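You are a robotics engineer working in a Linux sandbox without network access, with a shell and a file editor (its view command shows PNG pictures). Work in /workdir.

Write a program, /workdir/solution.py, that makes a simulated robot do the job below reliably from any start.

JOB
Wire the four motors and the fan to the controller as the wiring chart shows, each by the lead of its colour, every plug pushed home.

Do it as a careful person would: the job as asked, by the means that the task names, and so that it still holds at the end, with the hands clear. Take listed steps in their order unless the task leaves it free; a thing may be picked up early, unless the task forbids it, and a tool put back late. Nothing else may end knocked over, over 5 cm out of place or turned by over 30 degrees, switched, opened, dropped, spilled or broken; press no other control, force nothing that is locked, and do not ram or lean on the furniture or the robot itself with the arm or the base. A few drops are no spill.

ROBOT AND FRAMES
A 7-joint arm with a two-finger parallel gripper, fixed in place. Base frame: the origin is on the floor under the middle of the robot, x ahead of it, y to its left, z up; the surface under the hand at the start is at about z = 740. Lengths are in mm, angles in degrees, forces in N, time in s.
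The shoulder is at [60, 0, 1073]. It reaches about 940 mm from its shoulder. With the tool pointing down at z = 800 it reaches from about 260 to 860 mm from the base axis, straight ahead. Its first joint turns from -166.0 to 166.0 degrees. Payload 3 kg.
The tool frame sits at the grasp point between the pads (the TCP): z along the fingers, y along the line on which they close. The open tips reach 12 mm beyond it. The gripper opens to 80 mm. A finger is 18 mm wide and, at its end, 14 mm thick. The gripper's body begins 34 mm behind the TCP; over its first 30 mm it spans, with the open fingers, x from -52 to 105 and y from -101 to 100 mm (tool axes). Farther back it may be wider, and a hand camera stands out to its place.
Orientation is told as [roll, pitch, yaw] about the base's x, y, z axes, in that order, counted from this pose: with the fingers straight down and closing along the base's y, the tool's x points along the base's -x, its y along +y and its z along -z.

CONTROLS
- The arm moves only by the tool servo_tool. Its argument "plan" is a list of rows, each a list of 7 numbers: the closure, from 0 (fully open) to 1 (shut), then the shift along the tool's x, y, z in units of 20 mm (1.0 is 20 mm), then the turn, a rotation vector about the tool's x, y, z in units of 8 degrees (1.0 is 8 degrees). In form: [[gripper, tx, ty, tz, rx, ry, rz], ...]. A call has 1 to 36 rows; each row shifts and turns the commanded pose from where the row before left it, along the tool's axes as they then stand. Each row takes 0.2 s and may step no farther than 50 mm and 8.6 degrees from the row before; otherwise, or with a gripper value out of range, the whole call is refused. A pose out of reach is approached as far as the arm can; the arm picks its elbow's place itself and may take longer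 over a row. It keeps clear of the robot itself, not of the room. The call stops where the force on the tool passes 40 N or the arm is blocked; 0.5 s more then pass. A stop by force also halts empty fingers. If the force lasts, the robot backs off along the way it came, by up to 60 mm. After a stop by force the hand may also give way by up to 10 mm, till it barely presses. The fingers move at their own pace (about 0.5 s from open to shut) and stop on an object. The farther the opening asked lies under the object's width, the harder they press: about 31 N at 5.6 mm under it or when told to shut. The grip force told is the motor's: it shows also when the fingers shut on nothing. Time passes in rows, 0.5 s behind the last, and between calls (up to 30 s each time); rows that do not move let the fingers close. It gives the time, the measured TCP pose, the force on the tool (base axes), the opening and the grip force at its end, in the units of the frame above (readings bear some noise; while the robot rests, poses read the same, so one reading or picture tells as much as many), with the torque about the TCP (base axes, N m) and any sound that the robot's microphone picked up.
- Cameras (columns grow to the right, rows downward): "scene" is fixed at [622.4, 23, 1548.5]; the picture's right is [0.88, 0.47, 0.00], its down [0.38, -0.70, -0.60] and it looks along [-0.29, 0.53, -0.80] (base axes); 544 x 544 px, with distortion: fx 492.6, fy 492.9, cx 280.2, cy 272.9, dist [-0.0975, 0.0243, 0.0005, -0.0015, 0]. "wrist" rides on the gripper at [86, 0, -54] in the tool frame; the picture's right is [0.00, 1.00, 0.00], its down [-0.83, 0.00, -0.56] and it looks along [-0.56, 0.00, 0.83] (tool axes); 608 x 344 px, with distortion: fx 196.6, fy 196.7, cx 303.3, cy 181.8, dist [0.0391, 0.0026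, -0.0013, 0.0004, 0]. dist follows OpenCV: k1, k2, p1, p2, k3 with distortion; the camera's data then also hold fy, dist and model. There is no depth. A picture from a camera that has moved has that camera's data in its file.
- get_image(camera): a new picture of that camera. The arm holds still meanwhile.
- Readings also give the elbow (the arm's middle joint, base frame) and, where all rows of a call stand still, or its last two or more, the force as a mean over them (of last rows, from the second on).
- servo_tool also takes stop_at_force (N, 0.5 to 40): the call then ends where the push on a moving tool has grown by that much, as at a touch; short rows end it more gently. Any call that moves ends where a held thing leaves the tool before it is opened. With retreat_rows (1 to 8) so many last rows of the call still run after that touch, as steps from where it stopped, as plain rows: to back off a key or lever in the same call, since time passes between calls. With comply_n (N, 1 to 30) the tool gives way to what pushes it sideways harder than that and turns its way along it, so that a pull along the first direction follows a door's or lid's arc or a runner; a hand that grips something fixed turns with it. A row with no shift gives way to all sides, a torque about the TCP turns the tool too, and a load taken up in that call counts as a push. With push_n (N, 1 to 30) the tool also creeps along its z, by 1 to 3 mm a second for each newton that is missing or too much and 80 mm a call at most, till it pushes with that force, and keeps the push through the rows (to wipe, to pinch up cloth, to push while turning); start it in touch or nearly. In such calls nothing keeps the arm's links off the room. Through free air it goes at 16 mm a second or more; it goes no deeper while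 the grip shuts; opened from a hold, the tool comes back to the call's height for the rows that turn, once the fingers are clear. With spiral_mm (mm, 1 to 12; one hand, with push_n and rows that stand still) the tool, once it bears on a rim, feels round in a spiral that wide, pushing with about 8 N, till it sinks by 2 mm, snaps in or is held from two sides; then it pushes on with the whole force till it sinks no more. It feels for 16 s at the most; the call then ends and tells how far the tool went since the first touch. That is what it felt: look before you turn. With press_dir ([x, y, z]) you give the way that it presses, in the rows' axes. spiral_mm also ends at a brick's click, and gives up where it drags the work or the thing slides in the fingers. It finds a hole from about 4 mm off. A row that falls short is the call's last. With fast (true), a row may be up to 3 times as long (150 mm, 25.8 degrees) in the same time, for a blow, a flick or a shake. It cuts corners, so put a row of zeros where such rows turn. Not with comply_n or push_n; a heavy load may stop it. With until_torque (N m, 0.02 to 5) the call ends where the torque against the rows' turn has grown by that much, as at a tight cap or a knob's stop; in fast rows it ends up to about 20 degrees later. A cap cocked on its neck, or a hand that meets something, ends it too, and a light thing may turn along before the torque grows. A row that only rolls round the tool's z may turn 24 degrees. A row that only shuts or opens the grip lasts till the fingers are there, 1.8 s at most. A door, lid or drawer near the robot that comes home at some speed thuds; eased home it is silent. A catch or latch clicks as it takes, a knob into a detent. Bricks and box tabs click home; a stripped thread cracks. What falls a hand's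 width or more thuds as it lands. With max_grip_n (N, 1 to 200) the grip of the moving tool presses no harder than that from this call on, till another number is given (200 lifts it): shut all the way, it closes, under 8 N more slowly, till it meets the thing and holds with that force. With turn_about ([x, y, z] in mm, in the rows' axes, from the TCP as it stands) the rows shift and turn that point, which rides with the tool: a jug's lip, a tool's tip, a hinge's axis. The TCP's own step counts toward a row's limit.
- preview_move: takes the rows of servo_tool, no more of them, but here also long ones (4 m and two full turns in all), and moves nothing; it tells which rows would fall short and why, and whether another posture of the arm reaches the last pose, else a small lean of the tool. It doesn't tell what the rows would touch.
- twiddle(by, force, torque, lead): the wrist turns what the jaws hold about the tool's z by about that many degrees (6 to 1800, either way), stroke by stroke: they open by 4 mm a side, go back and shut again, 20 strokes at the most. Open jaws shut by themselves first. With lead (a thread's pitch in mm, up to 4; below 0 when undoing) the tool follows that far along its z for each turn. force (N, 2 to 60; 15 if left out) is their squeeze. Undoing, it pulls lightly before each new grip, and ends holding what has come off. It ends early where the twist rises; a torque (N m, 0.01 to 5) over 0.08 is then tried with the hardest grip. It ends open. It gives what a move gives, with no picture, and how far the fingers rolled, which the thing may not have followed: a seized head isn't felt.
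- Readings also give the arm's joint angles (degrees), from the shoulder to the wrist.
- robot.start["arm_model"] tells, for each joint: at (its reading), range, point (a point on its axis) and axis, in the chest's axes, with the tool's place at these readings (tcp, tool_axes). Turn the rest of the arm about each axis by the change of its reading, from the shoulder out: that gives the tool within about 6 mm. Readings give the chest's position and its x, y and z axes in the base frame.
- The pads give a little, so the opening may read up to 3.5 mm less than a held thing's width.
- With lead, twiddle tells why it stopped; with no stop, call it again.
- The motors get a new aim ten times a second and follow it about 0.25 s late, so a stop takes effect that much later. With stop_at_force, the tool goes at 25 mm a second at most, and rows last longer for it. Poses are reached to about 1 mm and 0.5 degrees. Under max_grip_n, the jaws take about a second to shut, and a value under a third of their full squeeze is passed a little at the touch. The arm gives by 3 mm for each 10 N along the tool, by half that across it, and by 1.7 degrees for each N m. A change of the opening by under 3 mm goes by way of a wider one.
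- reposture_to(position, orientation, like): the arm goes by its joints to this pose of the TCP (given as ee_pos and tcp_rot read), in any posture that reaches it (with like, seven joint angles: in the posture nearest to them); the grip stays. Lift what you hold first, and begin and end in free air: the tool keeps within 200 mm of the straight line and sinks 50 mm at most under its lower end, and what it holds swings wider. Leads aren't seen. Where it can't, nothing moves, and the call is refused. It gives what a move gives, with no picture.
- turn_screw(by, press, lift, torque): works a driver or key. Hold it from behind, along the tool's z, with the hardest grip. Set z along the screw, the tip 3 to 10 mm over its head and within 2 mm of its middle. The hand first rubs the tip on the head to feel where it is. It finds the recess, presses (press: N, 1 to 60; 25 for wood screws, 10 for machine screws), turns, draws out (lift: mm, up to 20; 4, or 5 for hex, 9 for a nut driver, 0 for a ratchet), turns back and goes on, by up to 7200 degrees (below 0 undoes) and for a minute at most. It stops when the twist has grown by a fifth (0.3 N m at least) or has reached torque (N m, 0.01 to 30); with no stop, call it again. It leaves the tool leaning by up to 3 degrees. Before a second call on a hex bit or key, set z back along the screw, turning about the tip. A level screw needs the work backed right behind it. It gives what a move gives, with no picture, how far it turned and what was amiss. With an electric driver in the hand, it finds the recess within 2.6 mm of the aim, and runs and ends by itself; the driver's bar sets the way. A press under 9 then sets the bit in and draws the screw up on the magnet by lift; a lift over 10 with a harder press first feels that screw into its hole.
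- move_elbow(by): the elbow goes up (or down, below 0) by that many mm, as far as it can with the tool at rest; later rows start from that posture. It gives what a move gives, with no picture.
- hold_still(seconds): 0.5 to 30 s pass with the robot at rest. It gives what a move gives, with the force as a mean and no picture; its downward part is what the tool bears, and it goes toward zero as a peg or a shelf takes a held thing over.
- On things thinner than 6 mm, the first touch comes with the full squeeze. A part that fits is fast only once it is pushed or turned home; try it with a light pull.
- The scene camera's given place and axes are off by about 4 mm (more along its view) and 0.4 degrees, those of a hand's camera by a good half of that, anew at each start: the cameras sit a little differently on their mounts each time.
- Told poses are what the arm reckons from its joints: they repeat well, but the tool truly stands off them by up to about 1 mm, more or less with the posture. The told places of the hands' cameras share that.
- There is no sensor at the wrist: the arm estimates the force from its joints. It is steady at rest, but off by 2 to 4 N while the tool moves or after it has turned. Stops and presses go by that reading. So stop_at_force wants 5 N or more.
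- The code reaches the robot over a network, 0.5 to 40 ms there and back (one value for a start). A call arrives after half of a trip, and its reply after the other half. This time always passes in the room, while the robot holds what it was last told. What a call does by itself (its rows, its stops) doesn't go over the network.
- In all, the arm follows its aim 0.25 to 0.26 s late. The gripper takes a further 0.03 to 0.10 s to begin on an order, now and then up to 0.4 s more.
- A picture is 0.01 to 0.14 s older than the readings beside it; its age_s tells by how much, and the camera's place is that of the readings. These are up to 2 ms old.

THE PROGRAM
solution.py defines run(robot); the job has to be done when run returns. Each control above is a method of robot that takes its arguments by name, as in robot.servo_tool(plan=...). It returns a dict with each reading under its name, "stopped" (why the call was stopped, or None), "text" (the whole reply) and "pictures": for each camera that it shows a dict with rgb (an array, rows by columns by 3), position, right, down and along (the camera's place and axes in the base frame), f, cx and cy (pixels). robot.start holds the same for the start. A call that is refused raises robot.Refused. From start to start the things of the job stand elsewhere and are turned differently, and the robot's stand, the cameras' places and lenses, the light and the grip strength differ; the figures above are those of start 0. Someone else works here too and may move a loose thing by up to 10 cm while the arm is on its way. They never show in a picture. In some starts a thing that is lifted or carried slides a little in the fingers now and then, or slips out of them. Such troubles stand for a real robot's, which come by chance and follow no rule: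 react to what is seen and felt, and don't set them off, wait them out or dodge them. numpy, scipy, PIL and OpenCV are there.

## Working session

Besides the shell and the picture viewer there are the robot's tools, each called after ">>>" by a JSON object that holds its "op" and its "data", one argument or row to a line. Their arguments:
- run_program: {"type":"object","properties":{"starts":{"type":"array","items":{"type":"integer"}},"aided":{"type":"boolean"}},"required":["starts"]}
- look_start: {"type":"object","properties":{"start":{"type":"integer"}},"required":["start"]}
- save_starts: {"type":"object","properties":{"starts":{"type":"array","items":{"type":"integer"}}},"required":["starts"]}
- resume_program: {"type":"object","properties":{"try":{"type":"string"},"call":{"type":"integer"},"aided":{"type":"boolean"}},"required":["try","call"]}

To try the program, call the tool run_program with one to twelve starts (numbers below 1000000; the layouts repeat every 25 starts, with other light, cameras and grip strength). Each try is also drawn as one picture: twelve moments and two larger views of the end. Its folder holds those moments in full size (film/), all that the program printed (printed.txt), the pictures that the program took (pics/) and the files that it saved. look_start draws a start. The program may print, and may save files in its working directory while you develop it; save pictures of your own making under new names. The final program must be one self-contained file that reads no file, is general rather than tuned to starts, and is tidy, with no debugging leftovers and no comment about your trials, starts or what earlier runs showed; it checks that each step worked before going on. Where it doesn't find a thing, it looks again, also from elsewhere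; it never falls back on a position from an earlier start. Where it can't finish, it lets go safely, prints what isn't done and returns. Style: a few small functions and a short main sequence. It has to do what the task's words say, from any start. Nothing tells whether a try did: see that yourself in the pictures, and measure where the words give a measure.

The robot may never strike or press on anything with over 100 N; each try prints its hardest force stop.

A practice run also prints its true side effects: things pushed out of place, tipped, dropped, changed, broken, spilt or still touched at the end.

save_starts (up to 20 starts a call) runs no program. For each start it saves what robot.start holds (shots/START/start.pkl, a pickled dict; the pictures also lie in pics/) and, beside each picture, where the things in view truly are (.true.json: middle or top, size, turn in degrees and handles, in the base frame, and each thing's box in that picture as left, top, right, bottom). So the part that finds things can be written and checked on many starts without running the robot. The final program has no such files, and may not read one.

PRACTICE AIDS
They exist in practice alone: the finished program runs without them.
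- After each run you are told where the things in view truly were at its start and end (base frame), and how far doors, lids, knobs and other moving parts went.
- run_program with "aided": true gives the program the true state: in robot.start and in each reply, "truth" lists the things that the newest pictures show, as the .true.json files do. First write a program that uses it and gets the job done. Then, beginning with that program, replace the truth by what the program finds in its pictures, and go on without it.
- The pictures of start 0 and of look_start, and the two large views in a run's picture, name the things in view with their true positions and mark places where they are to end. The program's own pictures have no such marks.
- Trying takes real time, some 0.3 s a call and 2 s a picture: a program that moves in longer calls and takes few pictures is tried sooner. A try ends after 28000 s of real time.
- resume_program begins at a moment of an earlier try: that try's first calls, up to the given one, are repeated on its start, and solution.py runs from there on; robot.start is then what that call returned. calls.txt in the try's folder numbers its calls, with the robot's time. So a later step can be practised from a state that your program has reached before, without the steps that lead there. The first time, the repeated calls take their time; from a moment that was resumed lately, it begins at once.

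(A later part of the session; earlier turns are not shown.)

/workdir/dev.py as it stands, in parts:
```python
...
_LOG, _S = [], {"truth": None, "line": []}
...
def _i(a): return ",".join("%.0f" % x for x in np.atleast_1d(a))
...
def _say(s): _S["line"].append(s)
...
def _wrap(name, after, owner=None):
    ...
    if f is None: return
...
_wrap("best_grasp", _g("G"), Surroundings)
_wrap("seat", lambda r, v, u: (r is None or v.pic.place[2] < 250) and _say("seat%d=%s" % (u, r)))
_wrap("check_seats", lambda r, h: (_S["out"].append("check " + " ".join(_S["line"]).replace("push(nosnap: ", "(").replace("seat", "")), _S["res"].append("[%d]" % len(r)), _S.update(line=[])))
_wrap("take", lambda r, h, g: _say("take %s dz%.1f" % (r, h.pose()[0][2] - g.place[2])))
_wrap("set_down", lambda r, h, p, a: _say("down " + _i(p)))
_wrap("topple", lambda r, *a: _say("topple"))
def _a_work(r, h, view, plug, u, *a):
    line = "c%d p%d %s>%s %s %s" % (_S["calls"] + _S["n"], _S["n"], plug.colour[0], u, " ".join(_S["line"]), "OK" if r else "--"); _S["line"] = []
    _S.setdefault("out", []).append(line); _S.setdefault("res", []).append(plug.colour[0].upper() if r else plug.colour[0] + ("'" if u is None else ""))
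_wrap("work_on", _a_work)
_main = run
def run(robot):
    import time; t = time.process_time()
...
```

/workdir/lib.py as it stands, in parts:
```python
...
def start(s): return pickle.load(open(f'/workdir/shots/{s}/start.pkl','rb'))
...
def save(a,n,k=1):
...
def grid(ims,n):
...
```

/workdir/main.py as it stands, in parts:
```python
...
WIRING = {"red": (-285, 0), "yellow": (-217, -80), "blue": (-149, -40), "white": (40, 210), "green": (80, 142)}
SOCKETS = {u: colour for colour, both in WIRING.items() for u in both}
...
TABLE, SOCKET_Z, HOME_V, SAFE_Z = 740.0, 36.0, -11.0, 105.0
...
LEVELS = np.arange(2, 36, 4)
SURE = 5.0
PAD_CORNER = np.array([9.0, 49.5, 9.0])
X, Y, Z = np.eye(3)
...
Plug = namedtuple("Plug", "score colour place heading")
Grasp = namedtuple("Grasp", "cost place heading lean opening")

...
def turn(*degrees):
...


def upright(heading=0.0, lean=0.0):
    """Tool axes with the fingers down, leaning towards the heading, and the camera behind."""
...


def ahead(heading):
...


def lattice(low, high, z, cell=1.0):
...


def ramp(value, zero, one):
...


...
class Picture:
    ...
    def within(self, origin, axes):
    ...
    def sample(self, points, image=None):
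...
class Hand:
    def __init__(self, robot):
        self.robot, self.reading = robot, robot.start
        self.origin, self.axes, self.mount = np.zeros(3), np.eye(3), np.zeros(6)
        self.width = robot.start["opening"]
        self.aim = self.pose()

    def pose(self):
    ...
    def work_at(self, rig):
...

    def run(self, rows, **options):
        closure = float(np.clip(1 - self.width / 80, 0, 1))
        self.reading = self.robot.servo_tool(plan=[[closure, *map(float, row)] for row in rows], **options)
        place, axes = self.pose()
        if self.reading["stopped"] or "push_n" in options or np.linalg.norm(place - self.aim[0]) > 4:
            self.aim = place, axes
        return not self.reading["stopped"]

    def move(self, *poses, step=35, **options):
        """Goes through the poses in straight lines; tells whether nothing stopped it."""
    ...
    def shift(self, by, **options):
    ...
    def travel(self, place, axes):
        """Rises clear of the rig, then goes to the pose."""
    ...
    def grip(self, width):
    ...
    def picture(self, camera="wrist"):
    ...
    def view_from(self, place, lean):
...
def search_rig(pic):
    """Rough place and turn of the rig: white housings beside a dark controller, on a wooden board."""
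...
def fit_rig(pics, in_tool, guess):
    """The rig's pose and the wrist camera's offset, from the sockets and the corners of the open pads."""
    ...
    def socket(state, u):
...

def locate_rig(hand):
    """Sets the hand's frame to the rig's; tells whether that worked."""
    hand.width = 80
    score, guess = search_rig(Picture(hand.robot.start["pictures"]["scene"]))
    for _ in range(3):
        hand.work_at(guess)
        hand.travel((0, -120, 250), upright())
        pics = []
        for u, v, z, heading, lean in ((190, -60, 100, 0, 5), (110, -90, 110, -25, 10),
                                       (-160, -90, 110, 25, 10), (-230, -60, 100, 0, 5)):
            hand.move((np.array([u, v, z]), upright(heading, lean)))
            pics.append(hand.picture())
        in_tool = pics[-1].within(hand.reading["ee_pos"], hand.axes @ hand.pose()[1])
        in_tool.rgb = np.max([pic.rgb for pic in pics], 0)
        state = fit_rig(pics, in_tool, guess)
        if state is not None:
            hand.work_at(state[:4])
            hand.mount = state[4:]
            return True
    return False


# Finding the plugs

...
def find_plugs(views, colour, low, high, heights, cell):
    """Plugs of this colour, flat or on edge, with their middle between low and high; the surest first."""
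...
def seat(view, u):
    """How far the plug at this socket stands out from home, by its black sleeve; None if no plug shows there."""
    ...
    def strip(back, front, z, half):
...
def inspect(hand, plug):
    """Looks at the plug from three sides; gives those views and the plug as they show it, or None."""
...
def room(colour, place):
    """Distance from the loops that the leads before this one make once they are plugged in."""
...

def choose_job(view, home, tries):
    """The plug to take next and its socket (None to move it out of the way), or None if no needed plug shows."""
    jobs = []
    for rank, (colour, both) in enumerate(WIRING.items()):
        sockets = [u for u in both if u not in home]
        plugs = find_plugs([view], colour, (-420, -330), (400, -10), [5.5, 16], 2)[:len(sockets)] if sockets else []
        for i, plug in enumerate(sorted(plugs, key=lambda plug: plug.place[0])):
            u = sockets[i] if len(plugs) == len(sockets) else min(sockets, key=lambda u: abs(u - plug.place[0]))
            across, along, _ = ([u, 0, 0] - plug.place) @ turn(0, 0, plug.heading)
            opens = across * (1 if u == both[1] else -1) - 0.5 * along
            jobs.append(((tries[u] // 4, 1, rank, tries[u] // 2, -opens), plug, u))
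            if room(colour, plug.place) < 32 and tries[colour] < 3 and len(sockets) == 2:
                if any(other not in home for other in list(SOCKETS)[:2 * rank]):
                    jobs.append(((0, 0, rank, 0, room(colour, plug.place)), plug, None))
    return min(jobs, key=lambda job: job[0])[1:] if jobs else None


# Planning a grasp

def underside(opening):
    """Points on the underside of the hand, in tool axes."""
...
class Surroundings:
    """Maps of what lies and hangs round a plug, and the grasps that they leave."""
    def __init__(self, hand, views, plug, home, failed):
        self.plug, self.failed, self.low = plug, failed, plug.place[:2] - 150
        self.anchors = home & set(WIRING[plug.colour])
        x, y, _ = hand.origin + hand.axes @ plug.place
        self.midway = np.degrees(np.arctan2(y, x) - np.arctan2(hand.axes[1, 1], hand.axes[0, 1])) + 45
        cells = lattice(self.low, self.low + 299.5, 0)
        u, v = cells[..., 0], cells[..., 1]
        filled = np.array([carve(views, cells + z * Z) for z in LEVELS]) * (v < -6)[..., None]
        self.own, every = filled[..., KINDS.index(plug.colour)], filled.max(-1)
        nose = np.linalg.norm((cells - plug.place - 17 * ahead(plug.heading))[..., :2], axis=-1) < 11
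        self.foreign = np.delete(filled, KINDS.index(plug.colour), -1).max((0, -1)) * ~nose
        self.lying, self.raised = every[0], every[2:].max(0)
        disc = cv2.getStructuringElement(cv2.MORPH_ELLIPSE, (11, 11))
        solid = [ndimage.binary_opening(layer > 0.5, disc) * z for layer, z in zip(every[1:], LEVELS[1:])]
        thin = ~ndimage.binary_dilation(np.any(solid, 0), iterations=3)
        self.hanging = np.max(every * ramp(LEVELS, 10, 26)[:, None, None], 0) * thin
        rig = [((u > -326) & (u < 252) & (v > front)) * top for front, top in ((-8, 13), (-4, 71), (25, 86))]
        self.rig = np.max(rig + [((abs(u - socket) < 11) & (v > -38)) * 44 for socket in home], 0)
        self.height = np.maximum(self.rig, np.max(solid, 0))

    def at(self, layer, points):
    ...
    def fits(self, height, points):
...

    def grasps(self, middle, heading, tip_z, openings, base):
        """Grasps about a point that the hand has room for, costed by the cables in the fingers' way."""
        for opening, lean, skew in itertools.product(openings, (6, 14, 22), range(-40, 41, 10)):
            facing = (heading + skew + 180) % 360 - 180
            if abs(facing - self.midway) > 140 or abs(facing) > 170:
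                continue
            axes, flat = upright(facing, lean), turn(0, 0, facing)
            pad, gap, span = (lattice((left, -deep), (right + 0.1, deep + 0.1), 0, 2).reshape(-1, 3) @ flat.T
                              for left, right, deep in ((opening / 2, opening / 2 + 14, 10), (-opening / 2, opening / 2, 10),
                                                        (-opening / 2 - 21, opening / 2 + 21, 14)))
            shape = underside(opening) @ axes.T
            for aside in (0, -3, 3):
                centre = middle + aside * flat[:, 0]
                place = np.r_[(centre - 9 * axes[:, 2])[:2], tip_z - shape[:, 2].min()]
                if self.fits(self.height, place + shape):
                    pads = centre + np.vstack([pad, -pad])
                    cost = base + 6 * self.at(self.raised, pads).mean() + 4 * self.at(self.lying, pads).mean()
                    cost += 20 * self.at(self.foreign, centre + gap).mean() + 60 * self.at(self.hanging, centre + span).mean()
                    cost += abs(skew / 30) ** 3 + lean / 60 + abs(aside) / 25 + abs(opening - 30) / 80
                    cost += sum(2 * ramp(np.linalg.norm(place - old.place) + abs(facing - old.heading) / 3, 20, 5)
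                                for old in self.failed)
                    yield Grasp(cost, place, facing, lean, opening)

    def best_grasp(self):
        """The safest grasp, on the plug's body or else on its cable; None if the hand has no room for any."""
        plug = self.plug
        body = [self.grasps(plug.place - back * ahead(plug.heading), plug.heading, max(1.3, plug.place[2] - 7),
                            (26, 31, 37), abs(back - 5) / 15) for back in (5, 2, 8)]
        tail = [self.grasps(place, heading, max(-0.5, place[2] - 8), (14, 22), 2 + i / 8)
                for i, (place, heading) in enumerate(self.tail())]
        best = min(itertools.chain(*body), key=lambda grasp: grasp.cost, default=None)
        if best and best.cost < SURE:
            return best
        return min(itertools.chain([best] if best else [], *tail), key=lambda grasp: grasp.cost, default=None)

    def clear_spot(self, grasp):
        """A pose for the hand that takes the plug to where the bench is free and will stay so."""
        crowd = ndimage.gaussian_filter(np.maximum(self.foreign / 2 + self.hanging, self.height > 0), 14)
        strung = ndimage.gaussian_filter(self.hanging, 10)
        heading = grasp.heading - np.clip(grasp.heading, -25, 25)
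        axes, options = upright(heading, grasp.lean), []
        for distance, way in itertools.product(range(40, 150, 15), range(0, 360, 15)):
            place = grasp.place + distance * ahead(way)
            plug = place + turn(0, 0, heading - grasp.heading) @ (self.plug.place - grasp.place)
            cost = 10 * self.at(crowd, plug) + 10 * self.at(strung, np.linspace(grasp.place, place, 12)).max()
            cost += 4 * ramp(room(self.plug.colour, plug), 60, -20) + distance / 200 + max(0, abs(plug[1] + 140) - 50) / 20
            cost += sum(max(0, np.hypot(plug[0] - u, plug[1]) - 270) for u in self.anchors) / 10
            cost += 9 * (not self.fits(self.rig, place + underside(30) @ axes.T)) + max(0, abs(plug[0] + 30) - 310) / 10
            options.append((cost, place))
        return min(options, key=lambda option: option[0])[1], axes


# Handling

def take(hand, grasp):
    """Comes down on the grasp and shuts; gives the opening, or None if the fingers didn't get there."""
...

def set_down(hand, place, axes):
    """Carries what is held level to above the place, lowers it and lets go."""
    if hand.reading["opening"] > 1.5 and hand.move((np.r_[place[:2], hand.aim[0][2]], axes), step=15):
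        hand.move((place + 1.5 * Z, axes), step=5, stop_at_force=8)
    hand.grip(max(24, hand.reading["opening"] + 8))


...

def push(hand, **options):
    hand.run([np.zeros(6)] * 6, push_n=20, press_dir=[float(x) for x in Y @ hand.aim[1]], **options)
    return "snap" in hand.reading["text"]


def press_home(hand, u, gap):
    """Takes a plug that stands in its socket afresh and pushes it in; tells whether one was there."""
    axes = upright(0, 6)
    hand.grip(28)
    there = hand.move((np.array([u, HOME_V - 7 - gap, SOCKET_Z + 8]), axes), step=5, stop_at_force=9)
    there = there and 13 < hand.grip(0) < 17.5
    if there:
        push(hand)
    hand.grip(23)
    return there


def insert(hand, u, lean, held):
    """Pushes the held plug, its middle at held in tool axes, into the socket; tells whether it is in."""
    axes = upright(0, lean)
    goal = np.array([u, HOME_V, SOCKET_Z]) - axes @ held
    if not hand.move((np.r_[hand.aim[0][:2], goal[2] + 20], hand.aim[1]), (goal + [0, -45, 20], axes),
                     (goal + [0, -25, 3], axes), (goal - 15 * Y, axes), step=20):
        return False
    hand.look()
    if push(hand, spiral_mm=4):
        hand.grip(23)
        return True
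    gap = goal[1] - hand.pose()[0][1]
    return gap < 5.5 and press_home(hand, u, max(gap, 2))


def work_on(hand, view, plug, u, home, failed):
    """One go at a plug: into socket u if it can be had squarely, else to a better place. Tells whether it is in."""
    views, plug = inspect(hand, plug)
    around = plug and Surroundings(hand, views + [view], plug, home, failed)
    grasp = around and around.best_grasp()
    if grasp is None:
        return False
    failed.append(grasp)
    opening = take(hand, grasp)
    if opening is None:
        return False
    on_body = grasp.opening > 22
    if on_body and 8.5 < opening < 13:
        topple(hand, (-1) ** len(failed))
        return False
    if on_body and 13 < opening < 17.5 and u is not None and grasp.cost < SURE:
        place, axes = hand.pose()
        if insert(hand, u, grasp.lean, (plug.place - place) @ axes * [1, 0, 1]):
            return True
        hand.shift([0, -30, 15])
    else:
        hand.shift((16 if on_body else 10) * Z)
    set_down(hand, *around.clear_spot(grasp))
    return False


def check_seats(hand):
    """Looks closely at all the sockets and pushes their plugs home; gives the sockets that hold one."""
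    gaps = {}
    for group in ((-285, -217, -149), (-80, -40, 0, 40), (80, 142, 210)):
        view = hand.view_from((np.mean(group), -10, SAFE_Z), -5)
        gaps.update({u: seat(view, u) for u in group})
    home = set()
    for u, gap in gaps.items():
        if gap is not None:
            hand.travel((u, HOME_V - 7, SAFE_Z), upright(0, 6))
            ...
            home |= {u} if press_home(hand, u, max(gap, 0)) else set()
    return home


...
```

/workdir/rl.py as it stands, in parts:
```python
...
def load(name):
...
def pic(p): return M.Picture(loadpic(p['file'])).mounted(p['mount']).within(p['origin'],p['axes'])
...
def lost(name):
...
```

View /workdir/tmp/a.png

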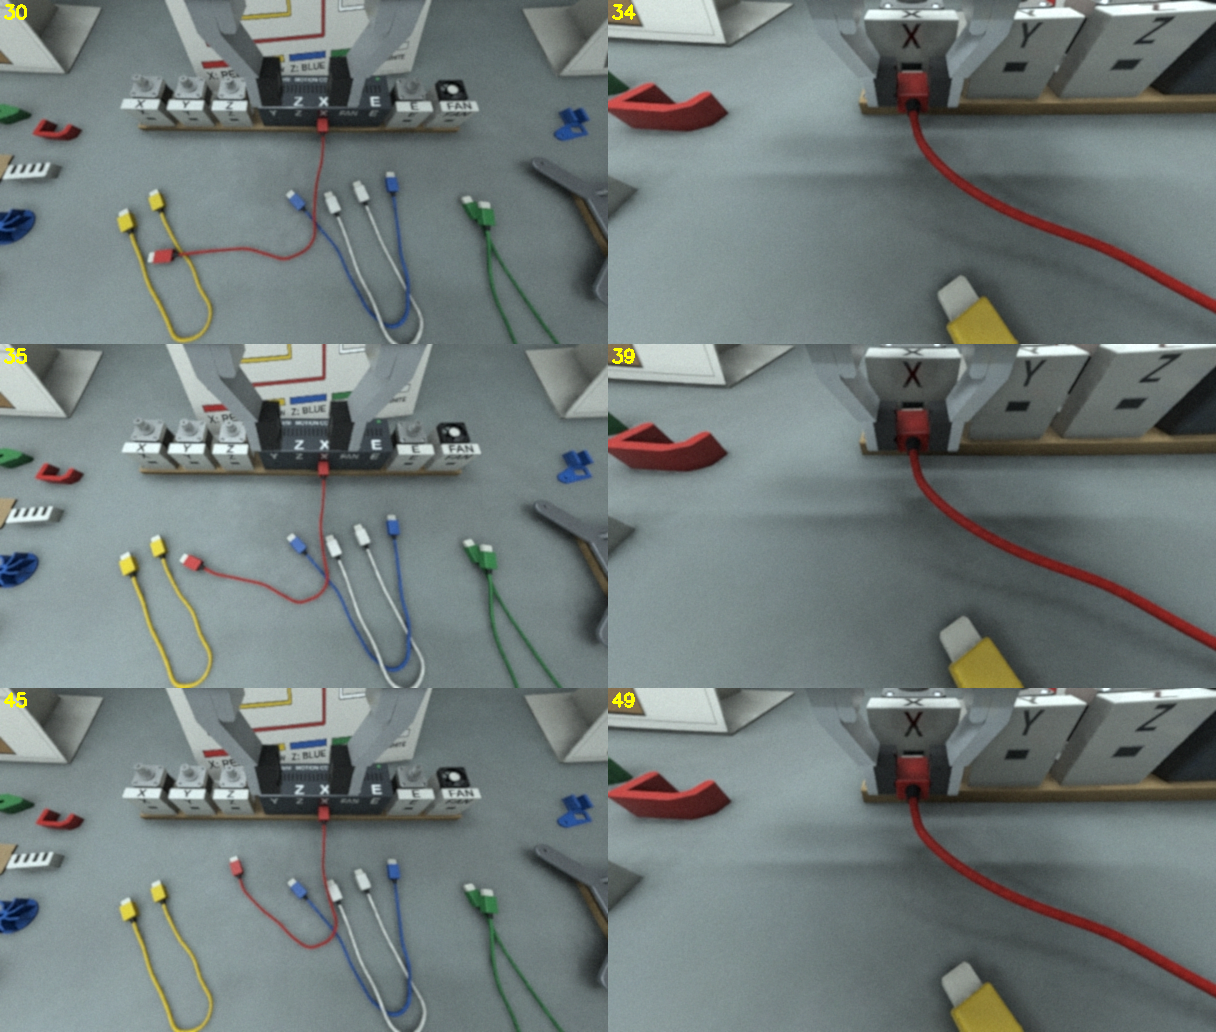

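```bash
cd /workdir && cat >> rl.py <<'EOF'
def tops(items,u=(-360,340),v=(-330,0),k=.6,cols=3,out='a'):
    ims=[]
    for name,ns in items:
        L,P=load(name)
        for n in ns:
            while 'run' not in P[n-1]['tag'][:4] or 'inspect' in P[n-1]['tag'] or 'insert' in P[n-1]['tag']: n-=1
            im=np.uint8(np.nan_to_num(pic(P[n-1]).sample(M.lattice((u[0],v[0]),(u[1],v[1]),8,1/k))))[::-1].copy()
            cv2.putText(im,'%s p%d'%(name[9:],n),(3,im.shape[0]-5),0,.45,(255,255,0),1); ims.append(im)
    save(grid(ims,cols),out)
EOF
python - <<'EOF'
from rl import *
tops([('013_start106',[13,17,21,51,61,65,69,74,79,83]),('013_start104',[13,17,57,61,65])],u=(-20,340),k=.7,cols=5)
import pickle,glob
print(pickle.load(open(sorted(glob.glob('shots/*/start.pkl'))[0],'rb'))['arm_model'])
for f in sorted(glob.glob('shots/*/start.pkl'))[:6]:
    s=pickle.load(open(f,'rb')); print([ (k,s[k]) for k in s if 'chest' in k], s['arm_model']['joints'][1]['point'] if 'joints' in s['arm_model'] else '')
EOF
grep "g>" runs/013_start106/steps.txt | sed -n 3,6p
```

```text
{'at': [71.37, -9.88, 13.03, 128.26, 2.5, 61.5, 83.0], 'range': [[-164.0, 164.0], [-99.0, 99.0], [-164.0, 164.0], [6.0, 174.0], [-164.0, 164.0], [-33.0, 179.0], [-209.0, 119.0]], 'point': [[60.0, 0.0, 0.0], [60.0, 0.0, 0.0], [42.7, -51.4, 311.3], [50.3, 29.6, 325.1], [92.6, 403.8, 213.6], [92.6, 403.8, 213.6], [103.3, 491.0, 106.5]], 'axis': [[0.0, 0.0, 1.0], [-0.9476, 0.3194, 0.0], [-0.0548, -0.1626, 0.9852], [-0.9942, 0.1007, -0.0387], [0.1069, 0.8714, -0.4787], [-0.9926, 0.1215, -0.0005], [0.0002, -0.0019, -1.0]], 'slides': [False, False, False, False, False, False, False], 'tcp': [103.3, 490.8, 6.5], 'tool_axes': [[-1.0, -0.0004, -0.0002], [-0.0004, 1.0, -0.0019], [0.0002, -0.0019, -1.0]]}
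[('chest position', [0.0, -0.0, 1072.9]), ('chest axes', [[1.0, 0.0, 0.0], [0.0, 1.0, 0.0], [0.0, 0.0, 1.0]])] 
[('chest position', [0.1, -0.1, 1073.0]), ('chest axes', [[1.0, 0.0, 0.0], [0.0, 1.0, 0.0], [0.0, 0.0, 1.0]])] 
[('chest position', [0.0, -0.0, 1073.0]), ('chest axes', [[1.0, 0.0, 0.0], [0.0, 1.0, 0.0], [0.0, 0.0, 1.0]])] 
[('chest position', [0.1, -0.1, 1073.0]), ('chest axes', [[1.0, 0.0, 0.0], [0.0, 1.0, 0.0], [0.0, 0.0, 1.0]])] 
[('chest position', [-0.1, -0.0, 1073.0]), ('chest axes', [[1.0, 0.0, 0.0], [0.0, 1.0, 0.0], [0.0, 0.0, 1.0]])] 
[('chest position', [0.1, -0.1, 1072.9]), ('chest axes', [[1.0, 0.0, 0.0], [0.0, 1.0, 0.0], [0.0, 0.0, 1.0]])] 
c217 p64 g>80 249,-157,6 h-80 s0.83 err 1,1,-0/0 t87/14 G0.6(k20 l6 o31) take 3.2 dz0.1 down 220,-194,14 --
c229 p68 g>80 238,-172,9 h-50 s0.85 err 1,1,0/4 t90/18 G0.2(k10 l6 o26) STOP(touch@234,-175,24) take None dz8.8 --
c245 p73 g>142 263,-206,6 h-110 s0.84 err 1,1,-1/2 t98/16 G0.2(k10 l6 o31) take 15.0 dz-0.6 push(snap 142,-18,43) OK
c264 p78 g>80 138,-23,6 h-10 s0.52 err 1,3,-1/1 t83/16 G1.0(k10 l22 o31) take 15.4 dz-0.5 push(no it sank and bears 81,-27,47) down 240,-131,16 --
```

View /workdir/tmp/a.png

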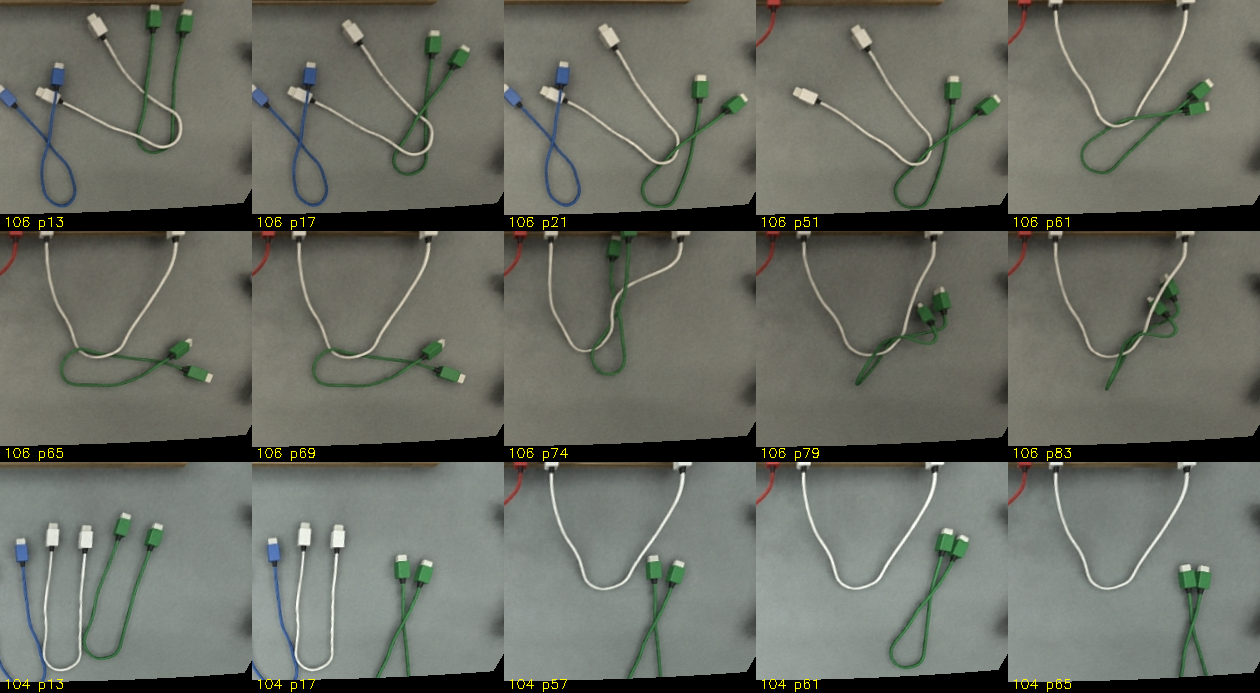

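```bash
cd /workdir && python - <<'EOF'
from rl import *
import re
S=np.array([60,0,1073.])
def reach(P,z):
    d=P-207*z-S; a=d@z; return np.hypot(np.linalg.norm(d-a*z)-88,a)
for name in ('013_start107','013_start109','012_start0','013_start102'):
    L,P=load(name); o,A=P[-1]['origin'],P[-1]['axes']
    ok=[];bad=[]
    for l in L[12:]:
        if l['kind']=='run':
            (bad if 'stretched' in l['text'] and re.search(r'row (\d+, )*\d+ \(',l['text']) else ok).append(reach(o+A@l['pose'][0],(A@l['pose'][1])[:,2]))
    print(name,'max ok %.0f'%max(ok),'bad',np.round(sorted(bad)))
    print('  socket -285:',[round(reach(o+A@np.array([-285,-17,46]),(A@M.upright(0,l))[:,2])) for l in (6,14,22,26)])
    print('  other:',{x[:110] for l in L if l['kind']=='run' for x in re.findall(r'\(row \d+: ([^;]*)',l['text'])})
EOF
```

```text
013_start107 max ok 719 bad [719. 719. 719. 719. 719. 719. 719. 719. 719. 720. 720.]
  socket -285: [741, 721, 704, 697]
  other: {'the arm is stretched'}
013_start109 max ok 719 bad [719. 719.]
  socket -285: [729, 710, 694, 687]
  other: {'the arm is stretched'}
012_start0 max ok 719 bad [719. 719. 719. 719. 719. 719.]
  socket -285: [714, 693, 676, 669]
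  other: {'the arm is stretched'}
013_start102 max ok 704 bad []
  socket -285: [700, 680, 664, 657]
  other: set()
```

```bash
cd /workdir && cp main.py main_v2.py && python - <<'EOF'
s=open('main.py').read()
def rep(a,b,cnt=1):
    global s
    assert s.count(a)>=1,a
    s=s.replace(a,b)
def between(a,b,new):
    global s
    i=s.index(a); j=s.index(b,i) if b else len(s)
    s=s[:i]+new+s[j:]
rep("SURE = 5.0\n","LEANS = (6, 14, 22, 26)\nOVERVIEWS = (((-30, -115, 250), -14), ((-220, -90, 170), -14), ((170, -90, 170), -14), ((-30, -200, 170), -5))\nSURE = 5.0\n")
rep('''        self.width = robot.start["opening"]
''','''        self.width, self.shoulder = robot.start["opening"], robot.start["chest position"] + 60 * X
''')
rep('''    def run(self, rows, **options):''','''    def reaches(self, place, axes):
        fingers = self.axes @ axes[:, 2]
        wrist = self.origin + self.axes @ place - 207 * fingers - self.shoulder
        return np.hypot(np.linalg.norm(np.cross(wrist, fingers)) - 88, wrist @ fingers) < 713

    def leans_for(self, u):
        """The leans of the hand with which the arm reaches this socket."""
        return [lean for lean in LEANS if self.reaches((u, -16, 45), upright(0, lean))] or LEANS[-1:]

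    def run(self, rows, **options):''')
between("def locate_rig","# Finding the plugs",'''def measure_rig(hand, guess):
    """Looks at the sockets from close by and sets the hand's frame to the rig's; tells whether that worked."""
    hand.work_at(guess)
    hand.travel((0, -120, 250), upright())
    pics = []
    for u, v, z, heading, lean in ((190, -60, 100, 0, 5), (110, -90, 110, -25, 10),
                                   (-160, -90, 110, 25, 10), (-230, -60, 100, 0, 5)):
        hand.move((np.array([u, v, z]), upright(heading, lean)))
        pics.append(hand.picture())
    in_tool = pics[-1].within(hand.reading["ee_pos"], hand.axes @ hand.pose()[1])
    in_tool.rgb = np.max([pic.rgb for pic in pics], 0)
    state = fit_rig(pics, in_tool, guess)
    if state is not None:
        hand.work_at(state[:4])
        hand.mount = state[4:]
    return state is not None


def locate_rig(hand):
    """Finds the rig in the scene picture, then from close by; tries again with the arm out of the way."""
    hand.width = 80
    place, axes = hand.aim
    for aside in (0, 100, 200):
        if aside:
            hand.travel((place - aside * X - hand.origin) @ hand.axes, hand.axes.T @ axes)
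        score, guess = search_rig(hand.picture("scene"))
        if score > 0.1 and measure_rig(hand, guess):
            return True
    return False


''')
between("def choose_job","# Planning a grasp",'''def survey(hand):
    """Looks over the bench, from several places while a plug is missing: a view, the filled sockets, the loose plugs."""
    views, filled, loose = [], set(), {colour: [] for colour in WIRING}
    for place, lean in OVERVIEWS:
        views.append(hand.view_from(place, lean))
        filled |= {u for u in SOCKETS if seat(views[-1], u) is not None}
        wanted = {colour: len(set(both) - filled) for colour, both in WIRING.items()}
        for colour, count in wanted.items():
            if len(loose[colour]) < count:
                found = find_plugs(views[-1:], colour, (-420, -330), (400, -10), [5.5, 16], 2)
                loose[colour] = max(loose[colour], found, key=len)
            loose[colour] = loose[colour][:count]
        if all(len(loose[colour]) == count for colour, count in wanted.items()):
            break
    return views[0], filled, loose


def choose_job(loose, home, tries):
    """The plug to take next, its socket (None to move it out of the way) and its lead's other plug if that is loose."""
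    jobs = []
    for rank, (colour, both) in enumerate(WIRING.items()):
        sockets = [u for u in both if u not in home]
        plugs = sorted(loose[colour], key=lambda plug: plug.place[0])
        for i, plug in enumerate(plugs):
            u = sockets[i] if len(plugs) == len(sockets) else min(sockets, key=lambda u: abs(u - plug.place[0]))
            twin = plugs[1 - i] if len(plugs) == 2 else None
            across, along, _ = ([u, 0, 0] - plug.place) @ turn(0, 0, plug.heading)
            opens = across * (1 if u == both[1] else -1) - 0.5 * along
            jobs.append(((1 + tries[u] // 6, rank, tries[u] // 2, -opens), Job(plug, u, twin)))
            if room(colour, plug.place) < 32 and tries[colour] < 3 and len(sockets) == 2:
                if any(other not in home for other in list(SOCKETS)[:2 * rank]):
                    jobs.append(((0, rank, 0, room(colour, plug.place)), Job(plug, None, twin)))
    return min(jobs, key=lambda job: job[0])[1] if jobs else None


''')
rep('''Grasp = namedtuple(''','''Job = namedtuple("Job", "plug socket twin")
Grasp = namedtuple(''')
rep('''        self.plug, self.failed, self.low = plug, failed, plug.place[:2] - 150
''','''        self.hand, self.plug, self.failed, self.low = hand, plug, failed, plug.place[:2] - 150
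''')
rep('''        rig = [((u > -326) & (u < 252) & (v > front)) * top for front, top in ((-8, 13), (-4, 71), (25, 86))]
        self.rig = np.max(rig + [((abs(u - socket) < 11) & (v > -38)) * 44 for socket in home], 0)
''','''        seated = np.any([(abs(u - socket) < 11) & (v > -38) for socket in home], 0) & (v < 0)
        self.hanging = np.maximum(self.hanging, seated)
        rig = [((u > -326) & (u < 252) & (v > front)) * top for front, top in ((-8, 13), (-4, 71), (25, 86))]
        self.rig = np.max(rig + [seated * 44], 0)
''')
rep("def grasps(self, middle, heading, tip_z, openings, base):","def grasps(self, middle, heading, tip_z, openings, leans, base):")
rep("itertools.product(openings, (6, 14, 22), range","itertools.product(openings, leans, range")
rep("if self.fits(self.height, place + shape):","if self.fits(self.height, place + shape) and self.hand.reaches(place, axes):")
rep("def best_grasp(self):","def best_grasp(self, leans):")
rep("max(1.3, plug.place[2] - 7),\n                            (26, 31, 37), abs","max(1.3, plug.place[2] - 6),\n                            (26, 31, 37), leans, abs")
rep("(14, 22), 2 + i / 8)","(14, 22), LEANS, 2 + i / 8)")
between("    def clear_spot","# Handling",'''    def clear_spot(self, grasp, twin):
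        """A pose for the hand that lays the plug where the bench is free and stays so, without crossing its twin."""
        crowd = ndimage.gaussian_filter(np.maximum(self.foreign / 2 + self.hanging, self.height > 0), 14)
        strung = ndimage.gaussian_filter(self.hanging, 10)
        spin = np.clip(np.clip(grasp.heading, -45, 45) - grasp.heading, -40, 40)
        axes, options = upright(grasp.heading + spin, grasp.lean), []
        shape = underside(30) @ axes.T
        for distance, way in itertools.product(range(40, 150, 15), range(0, 360, 15)):
            place = np.r_[(grasp.place + distance * ahead(way))[:2], 1.5 - shape[:, 2].min()]
            plug = place + turn(0, 0, spin) @ (self.plug.place - grasp.place)
            cost = 10 * self.at(crowd, plug) + 10 * self.at(strung, np.linspace(grasp.place, place, 12)).max()
            cost += 10 * self.at(strung, np.linspace(self.plug.place, plug, 12)).mean() + distance / 200
            cost += 4 * ramp(room(self.plug.colour, plug), 50, -20) + max(0, abs(plug[1] + 150) - 60) / 10
            cost += sum(max(0, np.hypot(plug[0] - u, plug[1]) - 270) for u in self.anchors) / 10
            cost += 9 * (not self.fits(self.rig, place + shape)) + max(0, abs(plug[0] + 30) - 310) / 10
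            if twin and np.linalg.norm(twin.place - self.plug.place) < 120:
                side = np.cross(ahead(twin.heading) + ahead(self.plug.heading), Z)
                side *= np.sign(side @ (self.plug.place - twin.place)) / (np.linalg.norm(side) + 1e-6)
                cost += 6 * ramp(side @ (plug - twin.place), 48, 10)
            options.append((cost, place))
        return min(options, key=lambda option: option[0])[1], axes


''')
between("def set_down","def push(",'''def lower(hand, place, axes, force):
    """Carries what is held level to above the place and lowers it until it bears on the bench."""
    if hand.reading["opening"] > 1.5 and hand.move((np.r_[place[:2], hand.aim[0][2]], axes), step=15):
        hand.move(*[(place + z * Z, axes) for z in (4, 2, 0)], step=5, stop_at_force=force)


def topple(hand, side):
    """Lets go of a plug that stands on edge and rolls it over onto its flat under the shut fingertips."""
    place, axes = hand.pose()
    across = side * axes[:, 1]
    middle = (place + 9 * axes[:, 2]) * [1, 1, 0] + 5 * np.cross(axes[:, 1], Z)
    axes = np.array([np.cross(axes[:, 1], -Z), axes[:, 1], -Z]).T
    hand.grip(20)
    hand.move((middle + 36 * Z, axes), step=10)
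    hand.grip(0)
    hand.move(*[(middle + y * across + z * Z, axes) for y, z in ((0, 26.5), (11, 29), (20, 27), (29, 22))], step=3)
    hand.shift(15 * Z)


''')
between("def press_home","def insert(",'''def press_home(hand, u, gap):
    """Takes a plug that stands in its socket afresh and pushes it in; tells whether one was there."""
    place, axes = np.array([u, HOME_V - 7 - gap, SOCKET_Z + 8]), upright(0, hand.leans_for(u)[0])
    hand.grip(28)
    if np.linalg.norm(hand.aim[0] - place) > 15:
        hand.travel(np.r_[place[:2], SAFE_Z], axes)
        hand.move((place + 22 * Z, axes))
    there = hand.move((place, axes), step=5, stop_at_force=9) and 13 < hand.grip(0) < 17.5
    if there:
        push(hand)
    hand.grip(23)
    return there


''')
between("def work_on",None,'''def work_on(hand, view, job, home, failed):
    """One go at a plug: into its socket if it can be had squarely, else to a better place. Tells whether it is in."""
    views, plug = inspect(hand, job.plug)
    around = plug and Surroundings(hand, views + [view], plug, home, failed)
    grasp = around and around.best_grasp(LEANS if job.socket is None else hand.leans_for(job.socket))
    if grasp is None:
        return False
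    failed.append(grasp)
    opening = take(hand, grasp)
    if opening is None:
        return False
    on_body, spot = grasp.opening > 22, around.clear_spot(grasp, job.twin)
    held = (plug.place - hand.pose()[0]) @ hand.pose()[1] * [1, 0, 1]
    if on_body and 13 < opening < 17.5 and job.socket is not None and grasp.cost < SURE:
        if plug.place[2] > 11:
            hand.shift(10 * Z)
            lower(hand, *spot, 20)
            place, axes = hand.pose()
            held += (5.5 - (place + axes @ held)[2]) * axes[2]
        if insert(hand, job.socket, grasp.lean, held):
            return True
        hand.shift([0, -30, 15])
    else:
        hand.shift((16 if on_body else 10) * Z)
    lower(hand, *spot, 8)
    if on_body and 8.5 < opening < 13 and hand.pose()[0][1] < -75:
        topple(hand, (-1) ** len(failed))
    else:
        hand.grip(max(24, hand.reading["opening"] + 8))
    return False


def check_seats(hand):
    """Looks closely at all the sockets and pushes their plugs home; gives the sockets that hold one."""
    gaps = {}
    for group in ((-285, -217, -149), (-80, -40, 0, 40), (80, 142, 210)):
        view = hand.view_from((np.mean(group), -10, SAFE_Z), -5)
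        gaps.update({u: seat(view, u) for u in group})
    return {u for u, gap in gaps.items() if gap is not None and press_home(hand, u, max(gap, 0))}


def wire(hand):
    """Plugs in one plug after another, looking afresh each time; gives the sockets that end with a plug home."""
    home, tries, failed = set(), Counter(), []
    for _ in range(45):
        view, filled, loose = survey(hand)
        home = {u for u in filled if u in home or press_home(hand, u, 2)}
        job = choose_job(loose, filled, tries)
        if job is None:
            home = check_seats(hand)
            tries["check"] += 1
            if len(home) == len(SOCKETS) or tries["check"] == 3:
                return home
        else:
            tries[job.plug.colour if job.socket is None else job.socket] += 1
            if work_on(hand, view, job, filled, failed):
                home.add(job.socket)
                failed.clear()
    return check_seats(hand)


def run(robot):
    hand = Hand(robot)
    if not locate_rig(hand):
        print("Not done: the rig was not found, so nothing is wired.")
        return
    home = wire(hand)
    hand.view_from(*OVERVIEWS[0])
    for colour, both in WIRING.items():
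        if not home.issuperset(both):
            print(f"Not done: the {colour} lead is not plugged in at both ends.")
''')
open('main.py','w').write(s)

d=open('dev.py').read()
d=d.replace('_wrap("set_down", lambda r, h, p, a: _say("down " + _i(p)))','_wrap("lower", lambda r, h, p, a, f: _say("down%s " % ("!" * (f > 10)) + _i(p)))')
d=d.replace("def _a_work(r, h, view, plug, u, *a):\n","def _a_work(r, h, view, job, *a):\n    plug, u = job.plug, job.socket\n")
d=d.replace('''_wrap("seat", lambda r, v, u: (r is None or v.pic.place[2] < 250) and _say("seat%d=%s" % (u, r)))''','''_wrap("seat", lambda r, v, u: v.pic.place[2] < 200 and (r is None or r > 1.5) and _say("seat%d=%s" % (u, r)))
def _a_survey(r, h):
    gone = _S.get("filled", set()) - r[1]; _S["filled"] = r[1]; miss = 10 - len(r[1]) - sum(map(len, r[2].values()))
    if gone: _say("GONE%s" % gone); _S.setdefault("res", []).append("!")
    if miss or abs(h.aim[0][2] - 250) > 5: _say("MISS%d" % miss)
_wrap("survey", _a_survey)''')
d=d.replace('''_S["out"].append("check " + " ".join(_S["line"]).replace("push(nosnap: ", "(").replace("seat", "")), _S["res"]''','''_S.setdefault("out", []).append("check " + " ".join(x for x in _S["line"] if not x.startswith("push(no "))), _S.setdefault("res", [])''')
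d=d.replace("_main = run\n",'''import os
if os.path.exists("/workdir/resume.txt"):
    _R = "RESUME_FRAME"
_main = run
''').replace('''import os
if os.path.exists("/workdir/resume.txt"):
    _R = "RESUME_FRAME"
''','')
open('dev.py','w').write(d)
EOF
cat > mk.py <<'EOF'
"""mk.py [run-name]: builds the dev solution; with a run name it starts in that run's frame, for resume_program."""
import sys,pickle,numpy as np
s=open('main.py').read()+open('dev.py').read()
if len(sys.argv)>1:
    p=[l for l in pickle.load(open(f'runs/{sys.argv[1]}/log.pkl','rb')) if l['kind']=='pic'][-1]
    yaw=np.degrees(np.arctan2(p['axes'][1,0],p['axes'][0,0]))
    s+=f'''
def locate_rig(hand):
    hand.work_at(np.array({list(map(float,p['origin']))+[float(yaw)]})); hand.mount = np.array({list(map(float,p['mount']))}); hand.grip(30); return True
_ph = press_home
def press_home(hand, u, gap): return True if _S.get("calls", 0) < 8 else _ph(hand, u, gap)
'''
    if len(sys.argv)>2: s=s.replace("for _ in range(45):",f"for _ in range({sys.argv[2]}):").replace("    return check_seats(hand)\n","    return home\n")
open('solution.py','w').write(s)
EOF
python - <<'EOF'
import pickle,glob,main as M,numpy as np
print(np.round([M.search_rig(M.Picture(pickle.load(open(f,'rb'))['pictures']['scene']))[0] for f in sorted(glob.glob('/workdir/shots/*/start.pkl'))],2))
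EOF
python mk.py 013_start106 8; sed -n '410,413p' runs/013_start106/calls.txt | cut -c1-150
```

```text
[0.54 0.92 0.91 0.66 0.34 0.9  0.69 0.91 1.   0.6  0.66 0.52 0.99 0.9
 0.53 0.65 0.96 1.   0.18 0.66 0.93 1.   0.51 0.9  0.78 0.53 0.6  0.61
 0.62 0.13]
410 537.2 s servo_tool
411 538.9 s servo_tool
412 541.5 s servo_tool
413 541.5 s get_image
```

```bash
cd /workdir && sed -i 's/if score > 0.1 and measure_rig/if score > 0.02 and measure_rig/' main.py && python mk.py 013_start106 8
```

```text
(no output)
```

>>> {"op": "resume_program", "data": {
  "try": "013_start106",
  "call": 411,
  "aided": true
}}

```text
start 106: the program ran to its end; ended at 754 s after 151 calls; force stops 2, the hardest at 40 N; side effects: none; picture: runs/014_start106/film.png
truly, at the start (base frame, mm): red lead middle [187.0, 562.0, 743.0]; red plug middle [244.0, 658.0, 745.0], turned -43.0 degrees; red plug middle [279.0, 626.0, 745.0], turned -43.0 degrees; yellow lead middle [14.0, 536.0, 743.0]; yellow plug middle [69.0, 634.0, 745.0], turned -42.0 degrees; yellow plug middle [105.0, 602.0, 745.0], turned -42.0 degrees; blue lead middle [236.0, 501.0, 743.0]; blue plug middle [321.0, 574.0, 745.0], turned -62.0 degrees; blue plug middle [343.0, 532.0, 745.0], turned -62.0 degrees; green lead middle [430.0, 315.0, 744.0]; green plug middle [503.0, 401.0, 746.0], turned -48.0 degrees; green plug middle [529.0, 364.0, 745.0], turned -55.0 degrees; white lead middle [389.0, 334.0, 745.0]; white plug middle [318.0, 429.0, 745.0], turned 20.0 degrees; white plug middle [437.0, 450.0, 745.0], turned -14.0 degrees; orange pulley middle [-120.0, 707.0, 748.0], turned -45.0 degrees
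truly, at the end (base frame, mm): red lead middle [217.0, 602.0, 759.0]; red plug middle [169.0, 755.0, 776.0], turned -45.0 degrees; red plug middle [370.0, 554.0, 776.0], turned -45.0 degrees; yellow lead middle [193.0, 585.0, 758.0]; yellow plug middle [217.0, 708.0, 776.0], turned -45.0 degrees; yellow plug middle [314.0, 611.0, 776.0], turned -45.0 degrees; blue lead middle [234.0, 554.0, 762.0]; blue plug middle [342.0, 582.0, 777.0], turned -45.0 degrees; blue plug middle [265.0, 659.0, 776.0], turned -45.0 degrees; green lead middle [358.0, 455.0, 769.0]; green plug middle [332.0, 370.0, 749.0], turned 64.0 degrees; green plug middle [470.0, 454.0, 775.0], turned -45.0 degrees; white lead middle [381.0, 401.0, 764.0]; white plug middle [399.0, 526.0, 776.0], turned -45.0 degrees; white plug middle [518.0, 405.0, 777.0], turned -45.0 degrees; wiring chart middle [479.0, 770.0, 873.0], turned -58.0 degrees
Not done: the green lead is not plugged in at both ends.
ggggGg!wW cpu 17
```

```bash
cd /workdir && cat runs/014_start106/steps.txt | cut -c1-260 && python - <<'EOF'
from rl import *
L,P=load('014_start106')
ims=[]
for p in P:
    if 'survey' in p['tag'] and pic(p).place[2]>280:
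        im=np.uint8(np.nan_to_num(pic(p).sample(M.lattice((-20,-330),(340,0),8,1/.75))))[::-1].copy()
        cv2.putText(im,'p%d'%p['n'],(3,im.shape[0]-5),0,.45,(255,255,0),1); ims.append(im)
save(grid(ims[:8],4),'a')
EOF
```

```text
c21 p4 g>80 180,-74,9 h20 s0.67 err 1,1,0/-3 t90/17 G6.7(k10 l6 o26) take 10.2 dz1.0 down 53,-151,14 STOP(40N@57,-144,35) topple --
c41 p8 g>80 41,-130,13 h80 s0.74 err -0,1,2/-53 t79/25 G1.5(k30 l6 o26) take 10.2 dz-0.5 STOP(touch@6,-169,19) down 5,-169,14 topple --
c55 p15 g>142 MISS1 lost 150,-172,6 --
c73 p22 g>80 MISS1 119,-167,9 h-60 s0.63 err 2,3,1/-26 t90/16 G6.2(k-30 l6 o22) STOP(touch@71,-183,19) take None dz6.7 --
c96 p27 g>142 148,-151,18 h-20 s0.81 err 2,2,-1/3 t100/22 G1.3(k-20 l6 o31) take 15.4 dz-0.5 down! 194,-181,14 push(no 141,-20,35) push(snap 141,-17,47) OK
c116 p31 g>80 128,-167,9 h-70 s0.68 err 2,1,1/-4 t90/16 G5.1(k-10 l6 o31) take 10.2 dz0.7 STOP(touch@39,-165,16) down 40,-165,14 topple --
c133 p35 w>210 GONE{210} 158,-36,6 h-10 s0.81 err 2,1,-0/-1 t87/12 G2.4(k2 l6 o22) STOP(40N@149,-76,13) take 2.2 dz0.9 down 185,-137,14 --
c149 p40 w>210 213,-101,6 h-30 s0.85 err 2,2,-0/-2 t87/13 G0.1(k0 l6 o31) take 15.0 dz-0.5 push(snap 210,-17,45) OK
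```

View /workdir/tmp/a.png

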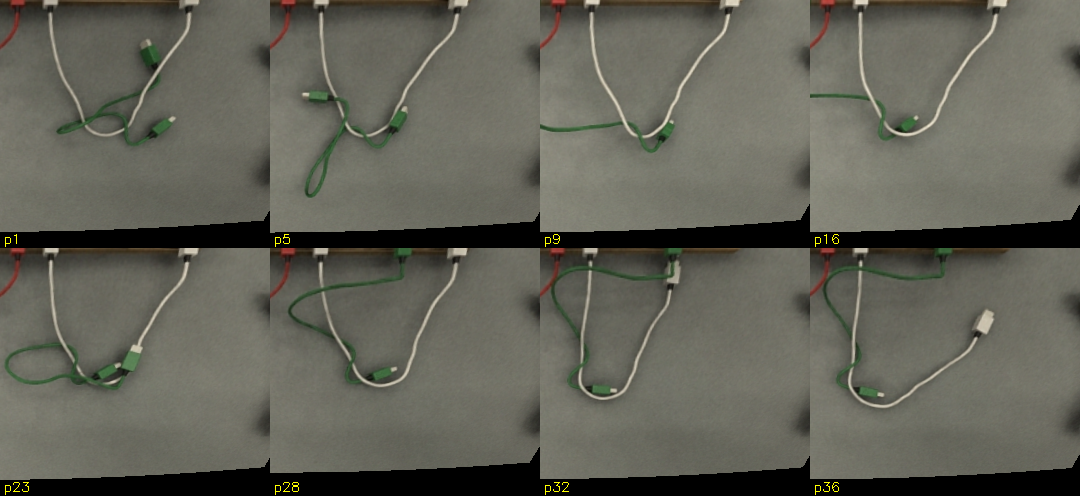

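```bash
cd /workdir && python mk.py && cat > rep.py <<'EOF'
"""rep.py PREFIX: the unusual steps of each run, and what was pulled out."""
import sys,glob,os
from rl import *
for d in sorted(glob.glob(f'runs/{sys.argv[1]}_*')):
    n=os.path.basename(d)
    if len(sys.argv)>2 and n.split('start')[1] not in sys.argv[2:]: continue
    print('==',n,lost(n))
    for l in open(d+'/steps.txt'):
        l=l.strip()
        plain=l.endswith('OK') and 'push(no' not in l and 'GONE' not in l and 'MISS' not in l
        park='>None' in l and 'take 1' in l and 'STOP' not in l
        if l and l!='check' and not plain and not park: print(l[:190])
EOF
```

```text
(no output)
```

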